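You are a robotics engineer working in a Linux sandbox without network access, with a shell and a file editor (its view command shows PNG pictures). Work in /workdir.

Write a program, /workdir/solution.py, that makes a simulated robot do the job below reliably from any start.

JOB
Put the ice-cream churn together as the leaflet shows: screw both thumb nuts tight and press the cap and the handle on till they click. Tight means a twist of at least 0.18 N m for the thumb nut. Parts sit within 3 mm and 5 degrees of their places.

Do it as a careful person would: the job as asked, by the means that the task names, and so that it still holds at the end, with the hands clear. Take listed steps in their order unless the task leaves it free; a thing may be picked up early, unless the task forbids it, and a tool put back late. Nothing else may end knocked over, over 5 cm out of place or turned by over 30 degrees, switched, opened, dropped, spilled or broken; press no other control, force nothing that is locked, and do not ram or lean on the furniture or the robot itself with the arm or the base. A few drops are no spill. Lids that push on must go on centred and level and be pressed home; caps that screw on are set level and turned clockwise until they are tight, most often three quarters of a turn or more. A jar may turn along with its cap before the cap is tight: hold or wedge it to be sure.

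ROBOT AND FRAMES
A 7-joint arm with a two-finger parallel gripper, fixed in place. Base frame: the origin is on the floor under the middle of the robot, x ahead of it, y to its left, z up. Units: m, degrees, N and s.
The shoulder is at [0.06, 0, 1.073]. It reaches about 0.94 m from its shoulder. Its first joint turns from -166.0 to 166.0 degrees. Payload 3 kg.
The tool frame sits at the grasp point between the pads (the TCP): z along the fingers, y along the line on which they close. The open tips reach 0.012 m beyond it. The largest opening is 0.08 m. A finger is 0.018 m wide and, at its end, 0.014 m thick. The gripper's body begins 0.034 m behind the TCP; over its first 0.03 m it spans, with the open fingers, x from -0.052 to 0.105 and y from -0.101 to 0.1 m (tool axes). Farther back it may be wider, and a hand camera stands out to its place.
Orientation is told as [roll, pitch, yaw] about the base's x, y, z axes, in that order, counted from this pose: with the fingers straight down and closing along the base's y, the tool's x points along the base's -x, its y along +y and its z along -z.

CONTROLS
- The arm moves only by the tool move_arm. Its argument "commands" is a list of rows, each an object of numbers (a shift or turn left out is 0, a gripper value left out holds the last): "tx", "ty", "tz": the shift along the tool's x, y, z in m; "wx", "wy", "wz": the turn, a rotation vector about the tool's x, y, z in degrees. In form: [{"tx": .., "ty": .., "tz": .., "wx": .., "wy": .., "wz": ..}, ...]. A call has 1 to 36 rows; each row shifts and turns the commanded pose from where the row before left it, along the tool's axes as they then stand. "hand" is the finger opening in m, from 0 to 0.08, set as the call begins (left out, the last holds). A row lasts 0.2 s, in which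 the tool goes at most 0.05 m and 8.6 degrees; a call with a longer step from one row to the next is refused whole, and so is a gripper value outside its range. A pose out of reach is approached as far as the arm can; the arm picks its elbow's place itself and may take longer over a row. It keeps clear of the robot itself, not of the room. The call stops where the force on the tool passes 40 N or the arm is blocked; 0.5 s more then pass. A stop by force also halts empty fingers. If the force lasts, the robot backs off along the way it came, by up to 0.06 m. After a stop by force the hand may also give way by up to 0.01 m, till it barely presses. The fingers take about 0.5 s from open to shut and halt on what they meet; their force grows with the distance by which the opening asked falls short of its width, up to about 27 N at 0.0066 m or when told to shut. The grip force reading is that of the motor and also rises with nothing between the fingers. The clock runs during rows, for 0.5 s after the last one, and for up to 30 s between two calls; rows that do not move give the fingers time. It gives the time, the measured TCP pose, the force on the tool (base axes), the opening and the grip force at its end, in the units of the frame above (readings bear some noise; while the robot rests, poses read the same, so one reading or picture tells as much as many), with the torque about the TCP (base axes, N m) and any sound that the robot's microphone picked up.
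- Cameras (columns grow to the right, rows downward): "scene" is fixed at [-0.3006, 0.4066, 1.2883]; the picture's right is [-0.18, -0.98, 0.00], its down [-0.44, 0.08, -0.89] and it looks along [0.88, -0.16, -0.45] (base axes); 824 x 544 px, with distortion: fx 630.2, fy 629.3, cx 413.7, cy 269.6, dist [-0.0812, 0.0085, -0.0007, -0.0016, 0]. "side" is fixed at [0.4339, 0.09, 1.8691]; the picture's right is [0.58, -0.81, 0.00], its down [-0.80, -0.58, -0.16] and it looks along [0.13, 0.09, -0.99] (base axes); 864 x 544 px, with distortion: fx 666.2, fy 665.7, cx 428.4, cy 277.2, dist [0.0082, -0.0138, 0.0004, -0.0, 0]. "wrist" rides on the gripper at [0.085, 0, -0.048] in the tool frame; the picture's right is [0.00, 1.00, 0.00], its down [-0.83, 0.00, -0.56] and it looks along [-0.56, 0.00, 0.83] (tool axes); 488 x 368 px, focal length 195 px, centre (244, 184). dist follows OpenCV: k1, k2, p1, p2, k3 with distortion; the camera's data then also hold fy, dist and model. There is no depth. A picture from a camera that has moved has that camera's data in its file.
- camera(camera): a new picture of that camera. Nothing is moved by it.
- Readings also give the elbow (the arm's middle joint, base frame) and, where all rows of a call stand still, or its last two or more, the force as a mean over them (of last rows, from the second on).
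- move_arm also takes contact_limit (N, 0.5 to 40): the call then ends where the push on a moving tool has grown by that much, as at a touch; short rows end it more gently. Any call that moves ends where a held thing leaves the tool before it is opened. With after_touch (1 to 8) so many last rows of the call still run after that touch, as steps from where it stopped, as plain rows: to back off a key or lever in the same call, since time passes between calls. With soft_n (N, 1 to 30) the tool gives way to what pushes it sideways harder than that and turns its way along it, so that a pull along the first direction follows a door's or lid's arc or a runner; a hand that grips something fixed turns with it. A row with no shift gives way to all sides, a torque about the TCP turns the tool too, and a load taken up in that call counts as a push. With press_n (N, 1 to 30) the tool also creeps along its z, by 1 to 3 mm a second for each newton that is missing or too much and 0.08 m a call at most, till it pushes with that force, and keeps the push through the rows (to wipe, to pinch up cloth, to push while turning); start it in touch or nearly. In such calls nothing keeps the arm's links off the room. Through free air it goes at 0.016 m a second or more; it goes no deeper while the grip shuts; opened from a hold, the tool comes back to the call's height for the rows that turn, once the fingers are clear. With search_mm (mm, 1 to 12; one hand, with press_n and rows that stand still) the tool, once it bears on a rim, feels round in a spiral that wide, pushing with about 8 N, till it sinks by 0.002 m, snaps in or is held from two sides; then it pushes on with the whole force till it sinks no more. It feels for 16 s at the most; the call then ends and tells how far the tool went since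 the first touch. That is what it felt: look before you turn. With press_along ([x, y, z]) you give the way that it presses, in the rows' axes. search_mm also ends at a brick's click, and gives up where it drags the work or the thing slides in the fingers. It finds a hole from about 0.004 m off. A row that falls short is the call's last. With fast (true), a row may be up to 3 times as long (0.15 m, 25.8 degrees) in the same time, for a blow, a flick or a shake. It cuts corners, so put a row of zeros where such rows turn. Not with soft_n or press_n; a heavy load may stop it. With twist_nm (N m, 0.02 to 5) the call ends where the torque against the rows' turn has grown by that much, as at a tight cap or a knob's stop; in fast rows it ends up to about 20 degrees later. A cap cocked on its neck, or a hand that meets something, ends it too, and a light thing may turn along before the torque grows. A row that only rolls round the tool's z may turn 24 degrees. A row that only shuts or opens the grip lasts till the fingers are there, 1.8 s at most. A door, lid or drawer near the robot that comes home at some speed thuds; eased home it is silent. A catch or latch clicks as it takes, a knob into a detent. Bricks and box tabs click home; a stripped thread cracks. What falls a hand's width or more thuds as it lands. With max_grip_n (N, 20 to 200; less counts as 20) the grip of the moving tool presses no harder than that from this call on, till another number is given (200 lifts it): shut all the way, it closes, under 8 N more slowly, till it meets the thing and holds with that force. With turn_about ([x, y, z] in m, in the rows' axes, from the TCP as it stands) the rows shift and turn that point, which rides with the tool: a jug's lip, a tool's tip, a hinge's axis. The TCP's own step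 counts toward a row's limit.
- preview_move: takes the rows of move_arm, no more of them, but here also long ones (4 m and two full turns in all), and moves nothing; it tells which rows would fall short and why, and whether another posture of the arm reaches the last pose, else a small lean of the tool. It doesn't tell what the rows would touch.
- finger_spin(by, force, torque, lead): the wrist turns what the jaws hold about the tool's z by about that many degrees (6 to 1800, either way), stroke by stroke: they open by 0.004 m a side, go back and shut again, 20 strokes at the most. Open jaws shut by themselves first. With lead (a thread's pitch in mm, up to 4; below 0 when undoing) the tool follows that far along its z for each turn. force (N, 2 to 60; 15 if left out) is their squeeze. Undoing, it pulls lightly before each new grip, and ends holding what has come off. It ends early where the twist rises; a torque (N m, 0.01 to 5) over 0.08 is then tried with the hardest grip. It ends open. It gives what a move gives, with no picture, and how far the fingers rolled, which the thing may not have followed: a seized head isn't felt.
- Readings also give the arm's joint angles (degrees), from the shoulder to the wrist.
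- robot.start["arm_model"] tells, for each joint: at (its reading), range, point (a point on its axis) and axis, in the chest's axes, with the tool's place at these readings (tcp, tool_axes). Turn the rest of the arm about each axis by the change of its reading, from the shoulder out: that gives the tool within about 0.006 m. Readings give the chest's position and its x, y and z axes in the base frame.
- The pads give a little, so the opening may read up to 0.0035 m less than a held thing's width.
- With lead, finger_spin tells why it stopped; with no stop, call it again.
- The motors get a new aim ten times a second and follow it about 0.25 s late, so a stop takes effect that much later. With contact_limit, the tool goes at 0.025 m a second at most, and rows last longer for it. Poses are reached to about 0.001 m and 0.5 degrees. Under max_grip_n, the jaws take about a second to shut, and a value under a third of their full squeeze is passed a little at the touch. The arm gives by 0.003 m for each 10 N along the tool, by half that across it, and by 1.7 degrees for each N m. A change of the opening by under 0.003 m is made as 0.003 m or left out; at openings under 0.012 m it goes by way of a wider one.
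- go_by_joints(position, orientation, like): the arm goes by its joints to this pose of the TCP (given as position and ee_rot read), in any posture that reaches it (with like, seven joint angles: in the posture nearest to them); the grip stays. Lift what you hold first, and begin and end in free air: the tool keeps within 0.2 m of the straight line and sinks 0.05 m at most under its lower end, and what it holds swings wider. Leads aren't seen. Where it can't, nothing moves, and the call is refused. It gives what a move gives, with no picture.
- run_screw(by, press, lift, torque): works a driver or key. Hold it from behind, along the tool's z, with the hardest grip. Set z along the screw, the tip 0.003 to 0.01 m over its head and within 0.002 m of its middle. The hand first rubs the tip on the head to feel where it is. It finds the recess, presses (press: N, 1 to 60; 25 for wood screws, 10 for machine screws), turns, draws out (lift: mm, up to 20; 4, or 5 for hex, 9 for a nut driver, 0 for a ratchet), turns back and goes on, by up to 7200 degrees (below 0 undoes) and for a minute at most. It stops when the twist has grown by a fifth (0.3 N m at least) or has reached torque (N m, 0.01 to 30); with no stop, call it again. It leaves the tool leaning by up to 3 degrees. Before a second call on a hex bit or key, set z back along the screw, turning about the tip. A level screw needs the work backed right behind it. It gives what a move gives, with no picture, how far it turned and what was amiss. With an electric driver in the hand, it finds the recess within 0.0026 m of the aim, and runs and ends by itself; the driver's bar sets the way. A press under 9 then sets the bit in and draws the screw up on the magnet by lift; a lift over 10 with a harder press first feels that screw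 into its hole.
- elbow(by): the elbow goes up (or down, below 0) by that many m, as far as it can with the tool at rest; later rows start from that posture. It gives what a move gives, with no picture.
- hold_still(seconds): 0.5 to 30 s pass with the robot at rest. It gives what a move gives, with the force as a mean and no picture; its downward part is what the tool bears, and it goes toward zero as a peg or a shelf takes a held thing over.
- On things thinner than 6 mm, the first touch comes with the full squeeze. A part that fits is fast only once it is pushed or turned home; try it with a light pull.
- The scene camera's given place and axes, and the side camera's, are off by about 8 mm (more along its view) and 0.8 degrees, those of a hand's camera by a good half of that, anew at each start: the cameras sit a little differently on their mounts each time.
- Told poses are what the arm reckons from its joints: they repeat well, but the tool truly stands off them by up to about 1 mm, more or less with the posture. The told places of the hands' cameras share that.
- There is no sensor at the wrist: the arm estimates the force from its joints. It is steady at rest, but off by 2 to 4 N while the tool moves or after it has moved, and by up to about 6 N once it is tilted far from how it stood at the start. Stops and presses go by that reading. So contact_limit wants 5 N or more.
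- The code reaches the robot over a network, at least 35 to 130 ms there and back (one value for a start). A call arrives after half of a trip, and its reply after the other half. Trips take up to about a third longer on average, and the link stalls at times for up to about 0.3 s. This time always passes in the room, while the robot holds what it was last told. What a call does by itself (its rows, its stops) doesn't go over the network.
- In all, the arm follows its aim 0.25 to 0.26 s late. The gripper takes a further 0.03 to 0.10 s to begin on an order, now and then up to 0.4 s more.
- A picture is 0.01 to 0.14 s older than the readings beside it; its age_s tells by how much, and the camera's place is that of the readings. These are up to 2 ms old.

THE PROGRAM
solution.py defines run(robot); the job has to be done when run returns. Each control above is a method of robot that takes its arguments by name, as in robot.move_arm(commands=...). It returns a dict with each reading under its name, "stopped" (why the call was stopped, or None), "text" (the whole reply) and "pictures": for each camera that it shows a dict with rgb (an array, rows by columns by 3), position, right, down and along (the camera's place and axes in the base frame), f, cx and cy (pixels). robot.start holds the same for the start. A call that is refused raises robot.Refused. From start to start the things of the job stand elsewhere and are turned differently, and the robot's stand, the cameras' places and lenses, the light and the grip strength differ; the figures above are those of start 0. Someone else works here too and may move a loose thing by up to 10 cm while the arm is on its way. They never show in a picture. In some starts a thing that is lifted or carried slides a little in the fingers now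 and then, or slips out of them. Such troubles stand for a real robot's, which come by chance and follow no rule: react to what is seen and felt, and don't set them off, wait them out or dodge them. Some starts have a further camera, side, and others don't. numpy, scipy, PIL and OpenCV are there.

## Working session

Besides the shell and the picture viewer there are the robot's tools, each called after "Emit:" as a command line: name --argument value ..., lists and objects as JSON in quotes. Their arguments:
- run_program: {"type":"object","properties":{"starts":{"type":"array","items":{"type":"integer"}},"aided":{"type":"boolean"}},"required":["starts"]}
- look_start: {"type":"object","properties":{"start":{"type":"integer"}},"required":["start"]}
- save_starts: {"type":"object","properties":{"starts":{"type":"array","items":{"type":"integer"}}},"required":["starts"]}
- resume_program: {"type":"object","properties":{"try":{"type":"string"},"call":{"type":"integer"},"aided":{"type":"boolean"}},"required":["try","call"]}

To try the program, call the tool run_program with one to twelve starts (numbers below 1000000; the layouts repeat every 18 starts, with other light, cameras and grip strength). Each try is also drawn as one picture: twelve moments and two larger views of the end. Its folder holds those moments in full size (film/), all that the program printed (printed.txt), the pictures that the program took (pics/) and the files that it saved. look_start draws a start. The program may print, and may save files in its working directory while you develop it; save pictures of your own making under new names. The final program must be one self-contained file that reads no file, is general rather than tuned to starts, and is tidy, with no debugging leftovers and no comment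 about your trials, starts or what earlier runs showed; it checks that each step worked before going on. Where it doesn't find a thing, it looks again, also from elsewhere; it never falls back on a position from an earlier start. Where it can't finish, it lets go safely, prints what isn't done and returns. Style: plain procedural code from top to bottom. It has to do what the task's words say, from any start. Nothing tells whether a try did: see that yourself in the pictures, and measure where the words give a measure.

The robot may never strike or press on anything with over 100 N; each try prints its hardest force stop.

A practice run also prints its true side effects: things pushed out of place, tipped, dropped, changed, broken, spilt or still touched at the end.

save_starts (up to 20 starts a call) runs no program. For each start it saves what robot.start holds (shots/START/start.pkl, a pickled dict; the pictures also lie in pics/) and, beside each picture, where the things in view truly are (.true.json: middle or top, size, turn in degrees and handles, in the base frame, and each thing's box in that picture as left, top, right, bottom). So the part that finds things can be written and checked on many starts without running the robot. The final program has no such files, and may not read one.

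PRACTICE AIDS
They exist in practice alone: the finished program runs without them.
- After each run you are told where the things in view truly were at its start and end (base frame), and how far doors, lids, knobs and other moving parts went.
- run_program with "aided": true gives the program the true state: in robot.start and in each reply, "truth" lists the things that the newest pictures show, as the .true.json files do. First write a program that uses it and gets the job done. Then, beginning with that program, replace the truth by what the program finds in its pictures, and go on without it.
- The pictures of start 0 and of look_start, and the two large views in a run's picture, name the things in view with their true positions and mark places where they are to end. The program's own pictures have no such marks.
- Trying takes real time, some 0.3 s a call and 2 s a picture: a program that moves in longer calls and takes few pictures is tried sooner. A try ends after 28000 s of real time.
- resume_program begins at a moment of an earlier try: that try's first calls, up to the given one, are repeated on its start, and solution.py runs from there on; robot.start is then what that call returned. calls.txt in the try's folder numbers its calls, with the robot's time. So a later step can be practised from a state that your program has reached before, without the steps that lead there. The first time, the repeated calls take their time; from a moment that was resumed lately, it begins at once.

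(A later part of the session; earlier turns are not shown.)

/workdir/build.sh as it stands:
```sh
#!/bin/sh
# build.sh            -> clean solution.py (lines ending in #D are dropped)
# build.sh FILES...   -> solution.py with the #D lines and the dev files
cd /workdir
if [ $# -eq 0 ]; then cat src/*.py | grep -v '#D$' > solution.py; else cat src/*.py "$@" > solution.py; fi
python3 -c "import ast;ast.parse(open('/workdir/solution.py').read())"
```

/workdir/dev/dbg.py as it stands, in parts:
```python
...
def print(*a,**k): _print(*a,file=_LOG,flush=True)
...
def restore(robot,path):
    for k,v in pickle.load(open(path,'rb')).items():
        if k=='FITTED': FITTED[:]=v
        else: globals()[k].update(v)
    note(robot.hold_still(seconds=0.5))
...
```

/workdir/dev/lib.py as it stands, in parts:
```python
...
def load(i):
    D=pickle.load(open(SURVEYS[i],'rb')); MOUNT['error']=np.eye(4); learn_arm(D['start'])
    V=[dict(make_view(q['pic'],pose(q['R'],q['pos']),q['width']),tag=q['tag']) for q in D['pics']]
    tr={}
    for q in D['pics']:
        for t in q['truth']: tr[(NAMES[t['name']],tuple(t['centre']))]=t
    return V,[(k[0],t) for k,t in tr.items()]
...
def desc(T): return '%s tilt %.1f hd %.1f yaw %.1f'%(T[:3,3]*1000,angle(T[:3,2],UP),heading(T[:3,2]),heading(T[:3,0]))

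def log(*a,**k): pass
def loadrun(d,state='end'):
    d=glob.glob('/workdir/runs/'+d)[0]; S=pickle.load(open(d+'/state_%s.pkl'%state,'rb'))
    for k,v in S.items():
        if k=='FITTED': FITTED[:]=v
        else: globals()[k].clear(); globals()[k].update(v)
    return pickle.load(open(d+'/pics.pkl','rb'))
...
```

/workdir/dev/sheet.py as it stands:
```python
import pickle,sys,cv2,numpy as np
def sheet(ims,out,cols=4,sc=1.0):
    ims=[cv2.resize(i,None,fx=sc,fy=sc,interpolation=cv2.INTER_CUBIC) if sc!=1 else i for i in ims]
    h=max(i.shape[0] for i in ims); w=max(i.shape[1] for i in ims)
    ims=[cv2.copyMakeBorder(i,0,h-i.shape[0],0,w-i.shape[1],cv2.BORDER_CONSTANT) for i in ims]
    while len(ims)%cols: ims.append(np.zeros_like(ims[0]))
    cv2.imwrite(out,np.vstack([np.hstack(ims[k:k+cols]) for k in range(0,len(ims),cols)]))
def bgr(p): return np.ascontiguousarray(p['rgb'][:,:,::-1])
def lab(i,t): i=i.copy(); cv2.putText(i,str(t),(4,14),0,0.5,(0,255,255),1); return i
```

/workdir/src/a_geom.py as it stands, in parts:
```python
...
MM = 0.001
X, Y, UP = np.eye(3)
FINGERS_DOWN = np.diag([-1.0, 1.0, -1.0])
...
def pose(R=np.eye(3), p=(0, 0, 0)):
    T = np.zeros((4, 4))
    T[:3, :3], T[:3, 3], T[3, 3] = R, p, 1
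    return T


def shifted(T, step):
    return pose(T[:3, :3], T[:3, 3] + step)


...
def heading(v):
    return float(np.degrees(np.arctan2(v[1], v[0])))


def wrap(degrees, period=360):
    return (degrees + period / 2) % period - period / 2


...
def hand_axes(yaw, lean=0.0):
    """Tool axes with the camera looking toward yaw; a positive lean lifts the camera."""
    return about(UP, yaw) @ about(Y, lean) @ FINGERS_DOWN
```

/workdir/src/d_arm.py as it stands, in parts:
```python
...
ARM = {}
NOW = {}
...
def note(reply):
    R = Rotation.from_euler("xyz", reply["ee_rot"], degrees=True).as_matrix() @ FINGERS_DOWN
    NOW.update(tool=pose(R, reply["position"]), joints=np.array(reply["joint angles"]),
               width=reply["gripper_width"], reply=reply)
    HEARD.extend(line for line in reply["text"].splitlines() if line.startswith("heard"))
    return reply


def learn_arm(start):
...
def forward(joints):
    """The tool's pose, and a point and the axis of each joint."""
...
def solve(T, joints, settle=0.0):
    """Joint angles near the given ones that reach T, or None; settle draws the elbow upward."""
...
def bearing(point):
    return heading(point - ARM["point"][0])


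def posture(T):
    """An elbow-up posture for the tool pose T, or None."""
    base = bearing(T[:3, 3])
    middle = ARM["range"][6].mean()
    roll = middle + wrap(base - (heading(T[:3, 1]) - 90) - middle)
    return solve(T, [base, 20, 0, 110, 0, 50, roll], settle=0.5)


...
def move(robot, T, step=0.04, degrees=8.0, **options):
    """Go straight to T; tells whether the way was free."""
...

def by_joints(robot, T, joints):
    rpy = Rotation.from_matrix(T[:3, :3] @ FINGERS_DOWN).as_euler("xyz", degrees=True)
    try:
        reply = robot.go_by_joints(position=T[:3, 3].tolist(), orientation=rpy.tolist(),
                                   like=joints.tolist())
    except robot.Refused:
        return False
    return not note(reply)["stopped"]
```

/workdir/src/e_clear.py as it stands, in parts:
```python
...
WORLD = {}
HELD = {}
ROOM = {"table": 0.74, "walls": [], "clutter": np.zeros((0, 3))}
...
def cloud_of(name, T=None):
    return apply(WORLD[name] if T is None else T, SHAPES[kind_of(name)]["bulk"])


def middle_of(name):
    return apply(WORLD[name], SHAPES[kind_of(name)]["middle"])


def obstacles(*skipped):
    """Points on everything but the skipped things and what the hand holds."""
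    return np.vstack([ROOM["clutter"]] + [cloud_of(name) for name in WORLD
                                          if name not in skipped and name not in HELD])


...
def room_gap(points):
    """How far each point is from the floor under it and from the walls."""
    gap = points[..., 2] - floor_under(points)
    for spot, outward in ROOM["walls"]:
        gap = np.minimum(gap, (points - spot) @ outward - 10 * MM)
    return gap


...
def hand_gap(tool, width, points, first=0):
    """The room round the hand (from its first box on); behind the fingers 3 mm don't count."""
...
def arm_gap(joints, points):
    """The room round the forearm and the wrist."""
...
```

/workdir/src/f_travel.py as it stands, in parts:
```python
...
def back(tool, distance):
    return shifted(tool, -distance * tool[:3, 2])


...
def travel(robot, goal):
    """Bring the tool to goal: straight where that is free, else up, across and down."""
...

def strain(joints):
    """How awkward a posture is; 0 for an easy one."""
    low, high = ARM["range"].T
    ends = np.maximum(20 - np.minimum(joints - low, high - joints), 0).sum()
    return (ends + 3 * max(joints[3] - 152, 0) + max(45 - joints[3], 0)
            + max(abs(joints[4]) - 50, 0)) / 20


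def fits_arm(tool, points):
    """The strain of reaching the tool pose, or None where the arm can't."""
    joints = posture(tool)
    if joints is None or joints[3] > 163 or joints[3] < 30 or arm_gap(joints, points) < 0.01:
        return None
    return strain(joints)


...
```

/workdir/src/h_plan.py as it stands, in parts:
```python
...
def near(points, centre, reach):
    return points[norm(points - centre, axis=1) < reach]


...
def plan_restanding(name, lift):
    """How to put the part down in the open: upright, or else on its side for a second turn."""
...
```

```bash
cd /workdir/dev; cat > t_trav.py <<'E'
import lib
from lib import *
def go(r,T,*a,**k): print('go',desc(T))
def by_joints(r,T,j):
    print('joints',desc(T),j); OUT.append((here,T,j,NOW['joints'].copy()))
    for k in np.linspace(0,1,6): print('   ',forward(NOW['joints']+(j-NOW['joints'])*k)[0][:3,3])
    return True
lib.go=go; lib.by_joints=by_joints; OUT=[]
for run,i,g,h in (('025_start45',47,[558.7,378.5,887.3],34.5),('025_start39',44,[602.5,274.5,888.3],39.5)):
    P=loadrun(run,'dasher'); q=P[i]; WORLD.update(q['world']); HELD.update(q['held']); here=NOW['tool']=q['tool']; NOW['width']=q['width']; NOW['joints']=posture(here)
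    print(desc(here),NOW['joints'],ARM['range'].T)
    for yaw in (h,h+180):
        for lean in (40,-40):
            goal=pose(hand_axes(yaw,lean),np.array(g)/1000+0.095*UP)
            if abs(wrap(heading(goal[:3,2])-h))<5 and abs(wrap(heading(goal[:3,0])-h))<5: travel(None,goal)
pickle.dump(OUT,open('/tmp/trav.pkl','wb'))
E
python3 t_trav.py
```

```text
[199.8 615.9 816. ] tilt 146.8 hd 141.9 yaw 141.0 [ 72.72  34.74   0.49 111.49  59.2   36.12  62.01] [[-164.  -99. -164.    6. -164.  -33. -209.]
 [ 164.   99.  164.  174.  164.  179.  119.]]
joints [ 558.7  378.5 1112.3] tilt 140.0 hd 34.5 yaw 34.5 [  36.82   -1.38   -0.14  130.12   -7.16   11.38 -171.3 ]
    [0.2  0.62 0.82]
    [0.3  0.59 0.87]
    [0.39 0.55 0.93]
    [0.46 0.5  0.99]
    [0.52 0.44 1.05]
    [0.56 0.38 1.11]
go [558.7 378.5 982.3] tilt 140.0 hd 34.5 yaw 34.5
[523.4 537.  818.1] tilt 148.3 hd 42.5 yaw 41.5 [  55.74   42.73   -7.67  109.64   -7.12   -3.53 -162.86] [[-164.  -99. -164.    6. -164.  -33. -209.]
 [ 164.   99.  164.  174.  164.  179.  119.]]
joints [ 562.82  241.79 1044.58] tilt 140.0 hd 39.5 yaw 39.5 [  88.75  -12.28  -63.26  145.91    5.76    1.01 -203.  ]
    [0.52 0.54 0.82]
    [0.56 0.49 0.91]
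    [0.58 0.43 0.99]
    [0.59 0.36 1.05]
    [0.58 0.3  1.07]
    [0.56 0.24 1.04]
go [602.5 274.5 983.3] tilt 140.0 hd 39.5 yaw 39.5
```

```bash
cd /workdir; cp /tmp/trav.pkl dev/trav.pkl; cat > dev/x5.py <<'E'

def gbj(robot,T,joints=None):
    rpy = Rotation.from_matrix(T[:3, :3] @ FINGERS_DOWN).as_euler("xyz", degrees=True)
    try:
        k=dict(like=joints.tolist()) if joints is not None else {}
        r=note(robot.go_by_joints(position=T[:3, 3].tolist(), orientation=rpy.tolist(),**k)); print('ok',r['stopped'],NOW['joints'],'asked',joints,r['time'])
    except robot.Refused as e: print('REFUSED',e)
def xrun(robot):
    learn_arm(robot.start)
    OUT=pickle.load(open('/workdir/dev/trav.pkl','rb'))
    here,T,j,j0=OUT[0 if abs(robot.start['chest position'][2]-0)>0 and os.getcwd().count('45') else 0]
    for here,T,j,j0 in OUT:
        up=shifted(here,0.25*UP)
        gbj(robot,up,posture(up)); go(robot,shifted(here,0.17*UP)); print('at',NOW['joints'])
        gbj(robot,T,j); gbj(robot,T)
E
./build.sh dev/dbg.py dev/x5.py; python3 - <<'E'
import pickle,numpy as np
np.set_printoptions(precision=1,suppress=True,linewidth=150)
for r in ('025_start45','025_start39'):
    S=pickle.load(open('/workdir/runs/%s/state_end.pkl'%r,'rb')); print(S['NOW']['joints'])
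E
grep -c . runs/025_start45/printed.txt; head -c 600 runs/025_start45/printed.txt; ls runs/025_start45
```

```text
[ 89.4  49.1   1.5  74.2 -36.5  91.2 -40.7]
[ 38.   11.4  -1.7 101.1 -15.4  69.8 101.8]
0
calls.txt
film
film.png
log.txt
pics
pics.pkl
printed.txt
solution.py
state_can.pkl
state_dasher.pkl
state_end.pkl
state_survey.pkl
```

Emit:
run_program --starts '[45]'

```text
start 45: the program ran to its end; ended at 19 s after 8 calls; force stops 0; side effects: none; picture: runs/026_start45/film.png
truly, at the start (base frame, m): churn tub middle [0.562, 0.382, 0.829], turned -56.0 degrees; churn can middle [0.383, 0.296, 0.796], turned 23.0 degrees; churn dasher middle [0.336, 0.634, 0.843], turned -39.0 degrees; can lid middle [0.196, 0.619, 0.761], turned -45.0 degrees; churn bridge middle [0.774, 0.202, 0.756], turned -45.0 degrees; white bush middle [0.778, 0.106, 0.76], turned -45.0 degrees; red crank middle [0.765, -0.056, 0.755], turned 90.0 degrees; thumb nut middle [0.865, 0.211, 0.748], turned 168.0 degrees; thumb nut middle [0.486, 0.163, 0.748], turned -76.0 degrees; shaft cap middle [0.429, 0.187, 0.748], turned -92.0 degrees; crank handle middle [0.552, 0.175, 0.752], turned -14.0 degrees
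truly, at the end (base frame, m): churn tub middle [0.562, 0.382, 0.829], turned -56.0 degrees; churn can middle [0.383, 0.296, 0.796], turned 23.0 degrees; churn dasher middle [0.336, 0.634, 0.843], turned -39.0 degrees; can lid middle [0.196, 0.619, 0.761], turned -45.0 degrees; churn bridge middle [0.774, 0.202, 0.756], turned -45.0 degrees; white bush middle [0.778, 0.106, 0.76], turned -45.0 degrees; red crank middle [0.765, -0.056, 0.755], turned 90.0 degrees; thumb nut middle [0.865, 0.211, 0.748], turned 168.0 degrees; thumb nut middle [0.486, 0.163, 0.748], turned -76.0 degrees; shaft cap middle [0.429, 0.187, 0.748], turned -92.0 degrees; crank handle middle [0.552, 0.175, 0.752], turned -14.0 degrees; crank board middle [0.707, 0.134, 0.75], turned -45.0 degrees
```

```bash
cd /workdir; cat runs/026_start45/log.txt | cut -c1-420
```

```text
ok None [ 68.6  10.4   1.8 110.5  39.2  54.7  87.3] asked [ 70.26  10.32   0.14 110.64  39.55  54.59  86.98] 2.5
at [ 67.9  16.1   3.6 114.2  43.3  46.5  80.3]
ok None [  35.5   -1.3    1.1  130.1   -7.8   11.5 -170.8] asked [  36.82   -1.38   -0.14  130.12   -7.16   11.38 -171.3 ] 10.5
ok None [  35.5   -1.3    1.1  130.1   -7.8   11.5 -170.7] asked None 11.4
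ok None [  50.9   15.9   -1.7  109.4   -8.1   23.6 -165.8] asked [  49.37   15.88   -0.15  109.5    -8.92   23.36 -165.19] 12.9
at [  50.6   22.6   -2.1  112.4  -11.    13.7 -162.7]
ok None [  89.   -12.5  -63.9  145.9    3.3    1.1 -201.2] asked [  88.75  -12.28  -63.26  145.91    5.76    1.01 -203.  ] 16.8
ok None [  98.8  -18.3  -79.4  143.9  -35.1    2.7 -171.2] asked None 18.5
saved end t= 18.5
```

```bash
cd /workdir; python3 - <<'E'
s=open('dev/x5.py').read(); i=s.index('    here,T,j,j0=OUT[0')
open('dev/x5.py','w').write(s[:i]+'''    here,T,j,j0=OUT[0]
    up=shifted(here,0.25*UP)
    gbj(robot,up,posture(up))
    for h in (0,0.04,0.08):
        go(robot,shifted(here,h*UP)); print('at',h,NOW['joints'])
        t=NOW['reply']['time']; gbj(robot,T,j)
        if NOW['reply']['time']>t: break
''')
E
./build.sh dev/dbg.py dev/x5.py
```

```text
(no output)
```

Emit:
run_program --starts '[0]' --aided true

```text
start 0: the program ran to its end; ended at 12 s after 3 calls; force stops 0; side effects: none; picture: runs/027_start0/film.png
truly, at the start (base frame, m): churn tub middle [0.593, 0.269, 0.829], turned -52.0 degrees; churn can middle [0.465, 0.113, 0.796], turned 50.0 degrees; churn dasher middle [0.359, 0.503, 0.843], turned -47.0 degrees; can lid middle [0.272, 0.351, 0.764], turned 12.0 degrees; churn bridge middle [0.82, 0.071, 0.756], turned 141.0 degrees; white bush middle [0.804, -0.008, 0.76], turned -49.0 degrees; red crank middle [0.749, -0.145, 0.758], turned 33.0 degrees; thumb nut middle [0.687, 0.058, 0.758], turned -90.0 degrees; thumb nut middle [0.673, 0.121, 0.758], turned -165.0 degrees; shaft cap middle [0.88, 0.109, 0.748], turned -40.0 degrees; crank handle middle [0.668, 0.005, 0.762], turned -34.0 degrees; crank board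 middle [0.735, 0.025, 0.75], turned -49.0 degrees
truly, at the end (base frame, m): churn tub middle [0.593, 0.269, 0.829], turned -52.0 degrees; churn can middle [0.465, 0.113, 0.796], turned 50.0 degrees; churn dasher middle [0.458, 0.523, 0.842], turned -69.0 degrees; can lid middle [0.325, 0.397, 0.764], turned -3.0 degrees; churn bridge middle [0.82, 0.071, 0.756], turned 141.0 degrees; white bush middle [0.804, -0.008, 0.76], turned -49.0 degrees; red crank middle [0.749, -0.145, 0.758], turned 33.0 degrees; thumb nut middle [0.687, 0.058, 0.758], turned -90.0 degrees; thumb nut middle [0.673, 0.121, 0.758], turned -165.0 degrees; shaft cap middle [0.88, 0.109, 0.748], turned -40.0 degrees; crank handle middle [0.668, 0.005, 0.762], turned -34.0 degrees; leaflet middle [0.812, 0.478, 0.873], turned -43.0 degrees; dasher board middle [0.405, 0.447, 0.752], turned -61.0 degrees
```

```bash
cd /workdir; cat runs/027_start0/log.txt | cut -c1-520
```

```text
ok None [ 66.9  10.4   3.7 110.6  38.7  54.6  87.6] asked [ 70.26  10.3    0.14 110.64  39.53  54.62  86.98] 2.9
at 0 [ 65.7  34.9   8.  111.8  54.2  33.3  64.3]
ok None [  30.8   -1.3    5.9  130.    -6.5   11.4 -172. ] asked [  36.82   -1.38   -0.14  130.12   -7.16   11.38 -171.3 ] 11.5
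saved end t= 11.5
```

```bash
cd /workdir; python3 - <<'E'
s=open('dev/x5.py').read(); i=s.index('    here,T,j,j0=OUT[0')
open('dev/x5.py','w').write(s[:i].replace("    learn_arm(robot.start)\n","    restore(robot,'/workdir/runs/025_start45/state_dasher.pkl')\n")+'''    here,T,j,j0=OUT[0]
    for h in (0,0.04,0.08):
        go(robot,shifted(here,h*UP)); print('at',h,NOW['joints'])
        t=NOW['reply']['time']; gbj(robot,T,j)
        if NOW['reply']['time']>t: break
''')
E
./build.sh dev/dbg.py dev/x5.py
```

```text
(no output)
```

Emit:
resume_program --try "025_start45" --call 213 --aided true

```text
start 45: the program ran to its end; ended at 403 s after 7 calls; force stops 0; side effects: churn lid is still touched; picture: runs/028_start45/film.png
truly, at the start (base frame, m): churn tub middle [0.562, 0.382, 0.829], turned -56.0 degrees; churn can middle [0.383, 0.296, 0.796], turned 23.0 degrees; churn dasher middle [0.336, 0.634, 0.843], turned -39.0 degrees; can lid middle [0.196, 0.619, 0.761], turned -45.0 degrees; churn bridge middle [0.774, 0.202, 0.756], turned -45.0 degrees; white bush middle [0.778, 0.106, 0.76], turned -45.0 degrees; red crank middle [0.765, -0.056, 0.755], turned 90.0 degrees; thumb nut middle [0.865, 0.211, 0.748], turned 168.0 degrees; thumb nut middle [0.486, 0.163, 0.748], turned -76.0 degrees; shaft cap middle [0.429, 0.187, 0.748], turned -92.0 degrees; crank handle middle [0.552, 0.175, 0.752], turned -14.0 degrees
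truly, at the end (base frame, m): churn tub middle [0.562, 0.382, 0.829], turned -56.0 degrees; churn can middle [0.563, 0.382, 0.81], turned 98.0 degrees; churn dasher middle [0.563, 0.382, 0.851], turned -55.0 degrees; can lid middle [0.562, 0.382, 1.097], turned -151.0 degrees; churn bridge middle [0.774, 0.202, 0.756], turned -45.0 degrees; white bush middle [0.778, 0.106, 0.76], turned -45.0 degrees; red crank middle [0.765, -0.056, 0.755], turned 90.0 degrees; thumb nut middle [0.865, 0.211, 0.748], turned 168.0 degrees; thumb nut middle [0.486, 0.163, 0.748], turned -76.0 degrees; shaft cap middle [0.429, 0.187, 0.748], turned -92.0 degrees; crank handle middle [0.552, 0.175, 0.752], turned -14.0 degrees; leaflet middle [0.776, 0.592, 0.873], turned -52.0 degrees
```

```bash
cd /workdir; cat runs/028*/log.txt | cut -c1-520
```

```text
at 0 [ 72.2  34.7   1.1 111.5  58.9  35.9  62.1]
REFUSED it found no way there; nothing moved
at 0.04 [ 72.7  29.6   0.1 113.3  55.7  38.2  66.2]
REFUSED it found no way there; nothing moved
at 0.08 [ 73.   25.3  -0.7 114.3  52.6  40.7  70.2]
ok None [  51.4   -1.4  -14.7  130.    -8.    11.7 -170.7] asked [  36.82   -1.38   -0.14  130.12   -7.16   11.38 -171.3 ] 403.1
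saved end t= 403.1
```

```bash
cd /workdir; python3 - <<'E'
def sub(f,a,b):
    s=open(f).read(); assert a in s,(f,a); open(f,'w').write(s.replace(a,b,1))
sub('src/d_arm.py','''def posture(T):
    """An elbow-up posture for the tool pose T, or None."""
    base = bearing(T[:3, 3])
    middle = ARM["range"][6].mean()
    roll = middle + wrap(base - (heading(T[:3, 1]) - 90) - middle)
    return solve(T, [base, 20, 0, 110, 0, 50, roll], settle=0.5)
''','''def roll_for(T):
    """Roughly the angle of the last joint at the tool pose T."""
    middle = ARM["range"][6].mean()
    return middle + wrap(bearing(T[:3, 3]) - (heading(T[:3, 1]) - 90) - middle)


def posture(T):
    """An elbow-up posture for the tool pose T, or None."""
    return solve(T, [bearing(T[:3, 3]), 20, 0, 110, 0, 50, roll_for(T)], settle=0.5)
''')
sub('src/d_arm.py','''def by_joints(robot, T, joints):
    rpy = Rotation.from_matrix(T[:3, :3] @ FINGERS_DOWN).as_euler("xyz", degrees=True)
    try:
        reply = robot.go_by_joints(position=T[:3, 3].tolist(), orientation=rpy.tolist(),
                                   like=joints.tolist())
    except robot.Refused:
        return False
    return not note(reply)["stopped"]
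''','''def by_joints(robot, T, joints):
    """Go to T by the joints, or where that is refused, by straight pieces along the same way."""
    rpy = Rotation.from_matrix(T[:3, :3] @ FINGERS_DOWN).as_euler("xyz", degrees=True)
    try:
        reply = robot.go_by_joints(position=T[:3, 3].tolist(), orientation=rpy.tolist(),
                                   like=joints.tolist())
        return not note(reply)["stopped"]
    except robot.Refused:
        log("  REFUSED joints", NOW["joints"] / 1000, joints / 1000)  #D
        way = [forward(q)[0] for q in np.linspace(NOW["joints"], joints, 6)[1:-1]]
        return all(move(robot, tool) for tool in way + [T])
''')
sub('src/f_travel.py','''    return (ends + 3 * max(joints[3] - 152, 0) + max(45 - joints[3], 0)
            + max(abs(joints[4]) - 50, 0)) / 20''','''    return (ends + 3 * max(joints[3] - 152, 0) + max(45 - joints[3], 0)
            + max(abs(joints[4]) - 50, 0) + max(25 - joints[5], 0)) / 20''')
E
cd dev; cat > t_dbg.py <<'E'
from lib import *
P=loadrun('025_start39','bridge'); q=P[133]; WORLD.update(q['world']); name='nut 1'
print(desc(WORLD[name]), 'room',room_gap(WORLD[name][None,:3,3]+0.3*UP), [ (WORLD[name][:3,3]-s)@o for s,o in ROOM['walls']])
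for n in WORLD: 
    if n!=name: print(n, round(cdist(cloud_of(n),middle_of(name)[None]).min(),3),end='; ')
far=obstacles(name); pts=near(far,WORLD[name][:3,3],.33); wp=np.vstack([pts,cloud_of(name)])
for lean in (-30,-15,0,15,30,45):
    o=[]
    for yaw in range(0,360,30):
        t=back(pose(hand_axes(yaw,lean),middle_of(name)+3*MM*UP),0.005)
        j=posture(t); o.append('%4.0f/%s'%(hand_gap(t,.034,pts)*1000,'--' if j is None else '%.0f:%.0f'%(j[3],arm_gap(j,far)*1000)))
    print('\n',lean,*o,end='')
E
python3 t_dbg.py
```

```text
[928.83 151.05 741.28] tilt 1.8 hd 20.1 yaw 20.1 room [0.27] [np.float64(0.28445740539474906), np.float64(0.44229181744739726)]
tub 0.255; leaflet 0.163; wide board 0.04; narrow board 0.515; dasher 0.309; can 0.298; bridge 0.281; crank 0.079; handle 0.039; cap 0.286; nut 2 0.227; bush 0.129; lid 0.313; 
 -30  -13/--  -13/--  -13/--  -13/--   -3/--   -3/--   -3/--   -3/--   -3/--   -3/--   -3/--  -13/--
 -15    2/--   -3/--    2/--    2/--    2/--    2/--    2/--    2/--    2/--    2/--    2/--    2/--
 0    4/--    4/--    4/--    4/--    4/--    4/--    4/--    4/--    4/--    4/--    4/--    4/--
 15    2/--    2/--    2/--    2/--    2/--    2/--    2/--    2/--    2/--    2/--    2/--    2/--
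 30    1/--    1/--    1/--    1/--   -2/--   -3/--   -3/--   -1/--    1/--   -2/--    1/--    1/--
 45    0/--    0/--    0/--    0/--   -3/--   -3/--   -3/44:-17   -3/--   -3/--   -3/--   -3/--    0/--
```

```bash
cd /workdir/dev; cat > t_dbg.py <<'E'
from lib import *
for s in (3,21,39):
  for d in glob.glob('/workdir/runs/*_start%d/state_survey.pkl'%s):
    S=pickle.load(open(d,'rb')); print(d,S['ARM']['point'][1])
P=loadrun('025_start39','bridge'); q=P[133]; WORLD.update(q['world']); name='nut 1'
p=ARM['point']; print(p, norm(p[3]-p[1]),norm(p[5]-p[3]),norm(ARM['tool'][:3,3]-p[5]))
m=middle_of(name); print(norm(m-p[1]), bearing(m))
far=obstacles(name); pts=near(far,WORLD[name][:3,3],.33); wp=np.vstack([pts,cloud_of(name)])
b=bearing(m)
for sg in (1,-1):
 for lean in (20,25,30,35,40,45,50,55):
    o=[]
    for dy in (-30,-15,0,15,30):
        t=back(pose(hand_axes(b+dy+(180 if sg>0 else 0),lean*sg),middle_of(name)+6*MM*UP),0.005)
        j=posture(t); o.append('%4.0f/%-9s'%(hand_gap(t,.034,pts)*1000,'--' if j is None else '%.0f,%.0f:%.0f'%(j[3],j[5],arm_gap(j,far)*1000)))
    print(sg*lean,*o)
E
python3 t_dbg.py; cd ..; python3 - <<'E'
import pickle,glob,json,numpy as np
for i in range(18):
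    S=pickle.load(open('shots/%d/start.pkl'%i,'rb')); sh=np.array(S['chest position'])+np.array(S['arm_model']['point'][1])
    T={}
    for f in glob.glob('shots/%d/pics/*.true.json'%i):
        J=json.load(open(f)); J=J if isinstance(J,list) else J.get('things',J)
        for t in J: T[(t['name'],tuple(t.get('centre',t.get('middle'))))]=1
    far=sorted(((round(float(np.linalg.norm(np.array(c)-sh)),3),n) for n,c in T if not any(w in n for w in('board','leaf','table','bench','counter'))),reverse=True)[:3]
    print(i,sh.round(3),far)
E
```

```text
/workdir/runs/023_start21/state_survey.pkl [ 0.06 -0.    1.07]
/workdir/runs/025_start39/state_survey.pkl [ 0.06 -0.    1.07]
[[ 0.06 -0.    1.07]
 [ 0.06 -0.    1.07]
 [-0.11 -0.07  1.33]
 [-0.05 -0.05  1.38]
 [ 0.31  0.08  1.27]
 [ 0.31  0.08  1.27]
 [ 0.39  0.11  1.16]] 0.32663828705255976 0.3927452300155026 0.22497155444750794
0.939498945896959 9.867440214044121
20    5/--           5/--           5/--           5/--           5/--       
25   -0/--           0/--           2/--           4/--           2/--       
30   -3/--          -3/--          -2/--           3/--          -1/--       
35   -3/--          -3/34,27:-40   -3/39,21:-52   -1/--          -3/--       
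40   -3/26,32:-39   -3/41,18:-24   -3/45,12:-41   -3/43,16:-29   -3/--       
45   -3/34,28:-23   -3/43,12:-10   -3/47,5:-35    -3/46,10:-24   -3/--       
50   -6/37,26:-11   -6/43,7:3      -6/47,-2:-34   -6/46,4:-13    -6/--       
55  -13/37,25:1    -13/46,-1:-18  -13/45,-8:-35  -13/--         -13/--       
-20    5/--           5/--           5/--          -3/--          -3/--       
-25    0/--           0/--          -0/--          -3/--          -3/--       
-30  -10/--         -10/--         -10/--         -10/--         -10/--       
-35  -21/--         -21/34,27:-40  -21/39,22:-52  -21/34,27:-27  -21/--       
-40  -31/26,32:-38  -31/41,18:-24  -31/45,12:-41  -31/41,18:-27  -31/26,32:1  
-45  -42/34,28:-23  -42/43,12:-10  -42/47,5:-35   -42/43,12:-26  -42/34,28:15 
-50  -51/37,25:-11  -51/43,7:3     -51/47,-2:-34  -51/43,7:-21   -51/37,26:26 
-55  -61/38,25:1    -61/46,-1:-18  -61/45,-8:-35  -61/46,-1:-32  -61/37,25:39 
0 [0.06  0.    1.073] [(0.889, 'shaft cap'), (0.826, 'churn bridge'), (0.807, 'white bush')]
1 [0.06  0.    1.073] [(0.91, 'churn bridge'), (0.843, 'crank handle'), (0.818, 'white bush')]
2 [ 0.06  -0.     1.073] [(0.825, 'churn bridge'), (0.798, 'white bush'), (0.758, 'churn dasher')]
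3 [0.06  0.    1.073] [(0.94, 'thumb nut'), (0.89, 'crank handle'), (0.85, 'white bush')]
4 [0.06  0.    1.073] [(0.73, 'churn bridge'), (0.691, 'white bush'), (0.651, 'churn dasher')]
5 [0.06  0.    1.073] [(0.843, 'crank handle'), (0.767, 'churn bridge'), (0.754, 'white bush')]
6 [0.06  0.    1.073] [(0.868, 'churn bridge'), (0.8, 'churn dasher'), (0.781, 'white bush')]
7 [0.06  0.    1.073] [(0.883, 'churn bridge'), (0.837, 'thumb nut'), (0.791, 'white bush')]
8 [0.06  0.    1.073] [(0.847, 'churn bridge'), (0.834, 'red crank'), (0.755, 'churn can')]
9 [0.06  0.    1.073] [(0.894, 'thumb nut'), (0.807, 'churn bridge'), (0.791, 'white bush')]
10 [0.06  0.    1.073] [(0.818, 'churn bridge'), (0.796, 'white bush'), (0.78, 'shaft cap')]
11 [0.06  0.    1.073] [(0.788, 'churn bridge'), (0.786, 'thumb nut'), (0.733, 'shaft cap')]
12 [ 0.06  -0.     1.073] [(0.864, 'churn bridge'), (0.766, 'thumb nut'), (0.719, 'white bush')]
13 [0.06  0.    1.073] [(0.836, 'churn bridge'), (0.768, 'thumb nut'), (0.739, 'white bush')]
14 [0.06  0.    1.073] [(0.814, 'churn bridge'), (0.789, 'crank handle'), (0.784, 'white bush')]
15 [0.06  0.    1.073] [(0.93, 'churn bridge'), (0.84, 'crank handle'), (0.803, 'white bush')]
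16 [0.06  0.    1.073] [(0.81, 'thumb nut'), (0.764, 'churn bridge'), (0.736, 'crank handle')]
17 [0.06  0.    1.073] [(0.848, 'crank handle'), (0.836, 'shaft cap'), (0.78, 'thumb nut')]
```

```bash
cd /workdir; python3 - <<'E'
def sub(f,a,b):
    s=open(f).read(); assert a in s,(f,a); open(f,'w').write(s.replace(a,b,1))
sub('src/d_arm.py','''    return solve(T, [bearing(T[:3, 3]), 20, 0, 110, 0, 50, roll_for(T)], settle=0.5)
''','''    roll, middle = roll_for(T), ARM["range"][6].mean()
    rolls = [roll] + [2 * middle - roll] * (abs(roll - middle) > 120)
    found = [solve(T, [bearing(T[:3, 3]), 20, 0, 110, 0, 50, r], settle=0.5) for r in rolls]
    return min((q for q in found if q is not None), key=strain, default=None)
''')
s=open('src/f_travel.py').read(); i=s.index('def strain'); j=s.index('def fits_arm'); st=s[i:j]; open('src/f_travel.py','w').write(s[:i]+s[j:])
sub('src/d_arm.py','def roll_for',st+'def roll_for')
sub('src/d_arm.py','''            + max(abs(joints[4]) - 50, 0) + max(25 - joints[5], 0)) / 20''','''            + max(abs(joints[2]) - 15, 0) + max(abs(joints[4]) - 50, 0) + max(25 - joints[5], 0)) / 20''')
E
cd dev; cat > t_dbg.py <<'E'
from lib import *
P=loadrun('025_start39','bridge'); q=P[133]; WORLD.update(q['world']); name='nut 1'
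m=middle_of(name)
far=obstacles(name); pts=near(far,WORLD[name][:3,3],.33); wp=np.vstack([pts,cloud_of(name)])
b=bearing(m)
for lean in (30,35,40,45,50):
    o=[]
    for dy in (-30,-20,-10,0,10,20,30,40):
        t=pose(hand_axes(b+dy+180,lean),m+2.7*MM*UP)@pose(p=[0.003,0,-0.009])
        j=posture(t); o.append('%3.0f/%-18s'%(hand_gap(t,.034,pts)*1000,'--' if j is None else '%.0f,%.0f,%.0f,%.0f:%.0f'%(j[3],j[4],j[5],j[6],arm_gap(j,far)*1000)))
    print(lean,*o)
t=time.time()
try:
    p=plan_restanding(name,0.04); print(desc(p['take']),p['cost'],desc(p['goal']))
except Trouble as e: print(e)
print(time.time()-t)
E
python3 t_dbg.py
```

```text
Traceback (most recent call last):
  File "/workdir/dev/t_dbg.py", line 10, in <module>
    j=posture(t); o.append('%3.0f/%-18s'%(hand_gap(t,.034,pts)*1000,'--' if j is None else '%.0f,%.0f,%.0f,%.0f:%.0f'%(j[3],j[4],j[5],j[6],arm_gap(j,far)*1000)))
  File "/workdir/src/d_arm.py", line 75, in posture
    rolls = [roll] + [2 * middle - roll] * (abs(roll - middle) > 120)
                     ~~~~~~~~~~~~~~~~~~~~^~~~~~~~~~~~~~~~~~~~~~~~~~~~
TypeError: can't multiply sequence by non-int of type 'numpy.bool'
```

```bash
cd /workdir && ls src dev && wc -l src/* && cat build.sh
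```

```text
dev:
ba.py
base.py
dbg.py
e1.py
e2.py
e3.py
e4.py
eng.py
ev.py
g1.py
g2.py
g3.py
h.py
kin.py
lib.py
mounts.pkl
ortho.py
pv.py
sheet.py
t_b.py
t_cal.py
t_close.py
t_col.py
t_dbg.py
t_find.py
t_grip.py
t_ik.py
t_plan.py
t_show.py
t_time.py
t_trav.py
trav.pkl
x0.py
x1.py
x2.py
x3.py
x4.py
x5.py

src:
a_geom.py
b_parts.py
c_vision.py
d_arm.py
e_clear.py
f_travel.py
g_find.py
h_plan.py
i_look.py
j_steps.py
   82 src/a_geom.py
  109 src/b_parts.py
  230 src/c_vision.py
  116 src/d_arm.py
  112 src/e_clear.py
  124 src/f_travel.py
  284 src/g_find.py
  166 src/h_plan.py
  205 src/i_look.py
  315 src/j_steps.py
 1743 total
#!/bin/sh
# build.sh            -> clean solution.py (lines ending in #D are dropped)
# build.sh FILES...   -> solution.py with the #D lines and the dev files
cd /workdir
if [ $# -eq 0 ]; then cat src/*.py | grep -v '#D$' > solution.py; else cat src/*.py "$@" > solution.py; fi
python3 -c "import ast;ast.parse(open('/workdir/solution.py').read())"
```

```bash
cd /workdir && cat src/a_*.py src/b_*.py
```

```text
"""Assemble the ice-cream churn in the leaflet's order.

Every part is measured by fitting its shape to the edges in the hand camera's pictures.
A part that lies on its side is stood up first. Each step is checked before the next one.
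Poses are 4 x 4 matrices in the base frame; a part's origin is the middle of its underside.
"""
from functools import cache
from itertools import product

import cv2
import numpy as np
from numpy.linalg import inv, norm
from scipy.optimize import least_squares
from scipy.spatial.distance import cdist
from scipy.spatial.transform import Rotation

MM = 0.001
X, Y, UP = np.eye(3)
FINGERS_DOWN = np.diag([-1.0, 1.0, -1.0])


class Trouble(Exception):
    """A step did not go as planned."""


# ---------------------------------------------------------------- geometry

def unit(v):
    v = np.asarray(v, float)
    return v / np.maximum(norm(v, axis=-1, keepdims=True), 1e-12)


def turn(rotvec):
    return cv2.Rodrigues(np.asarray(rotvec, float))[0]


def rotvec_of(R):
    return cv2.Rodrigues(R)[0].ravel()


def about(axis, degrees):
    return turn(unit(axis) * np.radians(degrees))


def pose(R=np.eye(3), p=(0, 0, 0)):
    T = np.zeros((4, 4))
    T[:3, :3], T[:3, 3], T[3, 3] = R, p, 1
    return T


def shifted(T, step):
    return pose(T[:3, :3], T[:3, 3] + step)


def apply(T, points):
    return np.asarray(points) @ T[:3, :3].T + T[:3, 3]


def angle(a, b):
    return float(np.degrees(np.arccos(np.clip(unit(a) @ unit(b), -1, 1))))


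def heading(v):
    return float(np.degrees(np.arctan2(v[1], v[0])))


def wrap(degrees, period=360):
    return (degrees + period / 2) % period - period / 2


def swing(a, b):
    """The shortest turn that takes direction a to direction b."""
    axis = np.cross(a, b)
    if norm(axis) < 1e-9:
        axis = np.cross(a, [0.6, 0.8, 0.01])
    return about(axis, angle(a, b))


def hand_axes(yaw, lean=0.0):
    """Tool axes with the camera looking toward yaw; a positive lean lifts the camera."""
    return about(UP, yaw) @ about(Y, lean) @ FINGERS_DOWN


# ---------------------------------------------------------------- shapes (given in mm)

def lathe(profile, x=0.0, cut=False):
    """A body of revolution from its (radius, height) corners; with cut it is a hole."""
    corners = np.array(profile, float) * MM
    floor = corners[:, 1].min() - MM
    cells = np.round((corners - [0, floor]) * 1e4).astype(np.int32)
    grid = np.zeros(cells.max(0)[::-1] + 12, np.uint8)
    cv2.fillPoly(grid, [cells], 1)
    grid = (cv2.dilate if cut else cv2.erode)(grid, np.ones((5, 5), np.uint8))
    return dict(corners=corners, at=X * x * MM, grid=grid > 0, floor=floor, cut=cut)


def rod(radius, z0, z1, x=0.0, cut=False):
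    return lathe([(0, z0), (radius, z0), (radius, z1), (0, z1)], x, cut)


def block(x0, x1, y, z0, z1, cut=False):
    return dict(low=np.array([x0, -y, z0]) * MM, high=np.array([x1, y, z1]) * MM, cut=cut)


def inside(solids, points):
    hit = np.zeros(points.shape[:-1], bool)
    for s in solids:
        if "grid" in s:
            rows, columns = s["grid"].shape
            i = np.clip((points[..., 2] - s["floor"]) * 1e4, 0, rows - 1)
            j = np.minimum(np.hypot(points[..., 0] - s["at"][0], points[..., 1]) * 1e4, columns - 1)
            here = s["grid"][i.astype(int), j.astype(int)]
        else:
            skin = (-0.2 if s["cut"] else 0.2) * MM
            here = ((points > s["low"] + skin) & (points < s["high"] - skin)).all(-1)
        hit = hit & ~here if s["cut"] else hit | here
    return hit


def circle(radius, z, count):
    a = np.linspace(0, 2 * np.pi, count, endpoint=False)
    return np.c_[radius * np.cos(a), radius * np.sin(a), np.full(count, z)]


def lattice(low, high, gap):
    ticks = [np.linspace(a, b, int(np.ceil((b - a) / gap)) + 1) for a, b in zip(low, high)]
    return np.stack(np.meshgrid(*ticks, indexing="ij"), -1).reshape(-1, len(ticks))


def surface(solids, gap):
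    """Points all over the outside of the solids."""
    points = []
    for s in solids:
        if s["cut"]:
            continue
        if "grid" in s:
            for a, b in zip(s["corners"], np.roll(s["corners"], -1, 0)):
                for r, z in np.linspace(a, b, int(norm(b - a) / gap) + 1, endpoint=False):
                    points.append(circle(r, z, int(2 * np.pi * r / gap) + 1) + s["at"])
        else:
            p = lattice(s["low"], s["high"], gap)
            points.append(p[(np.isclose(p, s["low"]) | np.isclose(p, s["high"])).any(1)])
    return np.vstack(points)


def shape(solids, gap=3, is_round=False):
    cloud = surface(solids, gap * MM)
    low, high = cloud.min(0), cloud.max(0)
    return dict(solids=solids, cloud=cloud, bulk=cloud, middle=(low + high) / 2,
                size=norm(high - low), low=low, high=high, round=is_round)


def board(half_width, peg_x, peg_y, peg_radius, peg_height):
    """A board; its top counts as floor, so only its upper edge and its peg are obstacles."""
    part = shape([block(-half_width, half_width, 129.6, 0, 9.8)], 3)
    edge = part["cloud"][np.isclose(abs(part["cloud"]), part["high"]) @ [1, 1, 2] > 2]
    foot = np.array([peg_x, peg_y, 10]) * MM
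    peg = surface([rod(peg_radius, 0, peg_height)], 3 * MM) + foot
    return dict(part, bulk=np.vstack([edge, peg]), peg=peg, foot=foot)


STUD_X = 98 * MM
PIN_X = 61 * MM
SHAPES = {
    "tub": shape([lathe([(0, 0), (79, 0), (86.8, 110), (75.9, 110), (68.7, 14), (0, 14)]),
                  lathe([(49, 14), (56.4, 14), (56.4, 21), (49, 21)]),
                  block(86.7, 109.2, 13.1, 71, 151.7), rod(3.9, 151.7, 177.2, 98),
                  block(-109.2, -86.7, 13.1, 71, 151.7), rod(3.9, 151.7, 177.2, -98)], 5),
    "can": shape([lathe([(0, 0), (48, 0), (48, 112), (45.4, 112), (45.4, 4), (0, 4)])], 5, True),
    "dasher": shape([rod(5.9, 0, 156), block(-3.9, 3.9, 3.9, 156, 176), rod(3.5, 176, 185),
                     block(34.7, 42.2, 2.6, 17, 93), block(-42.2, -34.7, 2.6, 17, 93)]),
    "lid": shape([lathe([(6.5, 8), (49, 8), (49, 0), (52.4, 0), (52.4, 7.6), (51, 12), (15.9, 12),
                         (15.9, 29), (6.5, 29)])], 4, True),
    "bridge": shape([block(-112.8, 112.8, 18.8, 0, 12), rod(9.6, 0, 12, cut=True),
                     rod(4.5, 0, 12, 98, cut=True), rod(4.5, 0, 12, -98, cut=True)], 4),
    "nut": shape([lathe([(4.1, 0), (8.1, 0), (8.1, 5.4), (13.8, 5.4), (13.8, 16), (4.1, 16)])],
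                 2.5, True),
    "bush": shape([lathe([(6.5, 0), (8.1, 0), (9.3, 2.5), (9.3, 10.4), (14, 10.4), (14, 21),
                          (6.5, 21)])], 2.5, True),
    "crank": shape([block(-11.8, 11.8, 11.8, 0, 18), block(11.8, 70.6, 7.8, 0, 9.6),
                    rod(4.3, 9.6, 29.6, 61), block(-4.2, 4.2, 4.2, 0, 18, cut=True)]),
    "cap": shape([lathe([(3.8, 0), (9.6, 0), (9.6, 14), (5, 17), (0, 17), (0, 10), (3.8, 10)])],
                 2.5, True),
    "handle": shape([lathe([(4.6, 0), (9.1, 0), (13.3, 37.8), (7.8, 43.8), (0, 43.8), (0, 20),
                            (4.6, 20)])], 2.5, True),
    "wide board": board(119.7, 70, -30, 4, 10),
    "narrow board": board(109.7, -45, 75, 11, 14),
    "leaflet": shape([block(-210, 210, 1, 0, 327)], 8),
    "bench": shape([block(-600, 600, 400, -1, 0)], 100),
}
```

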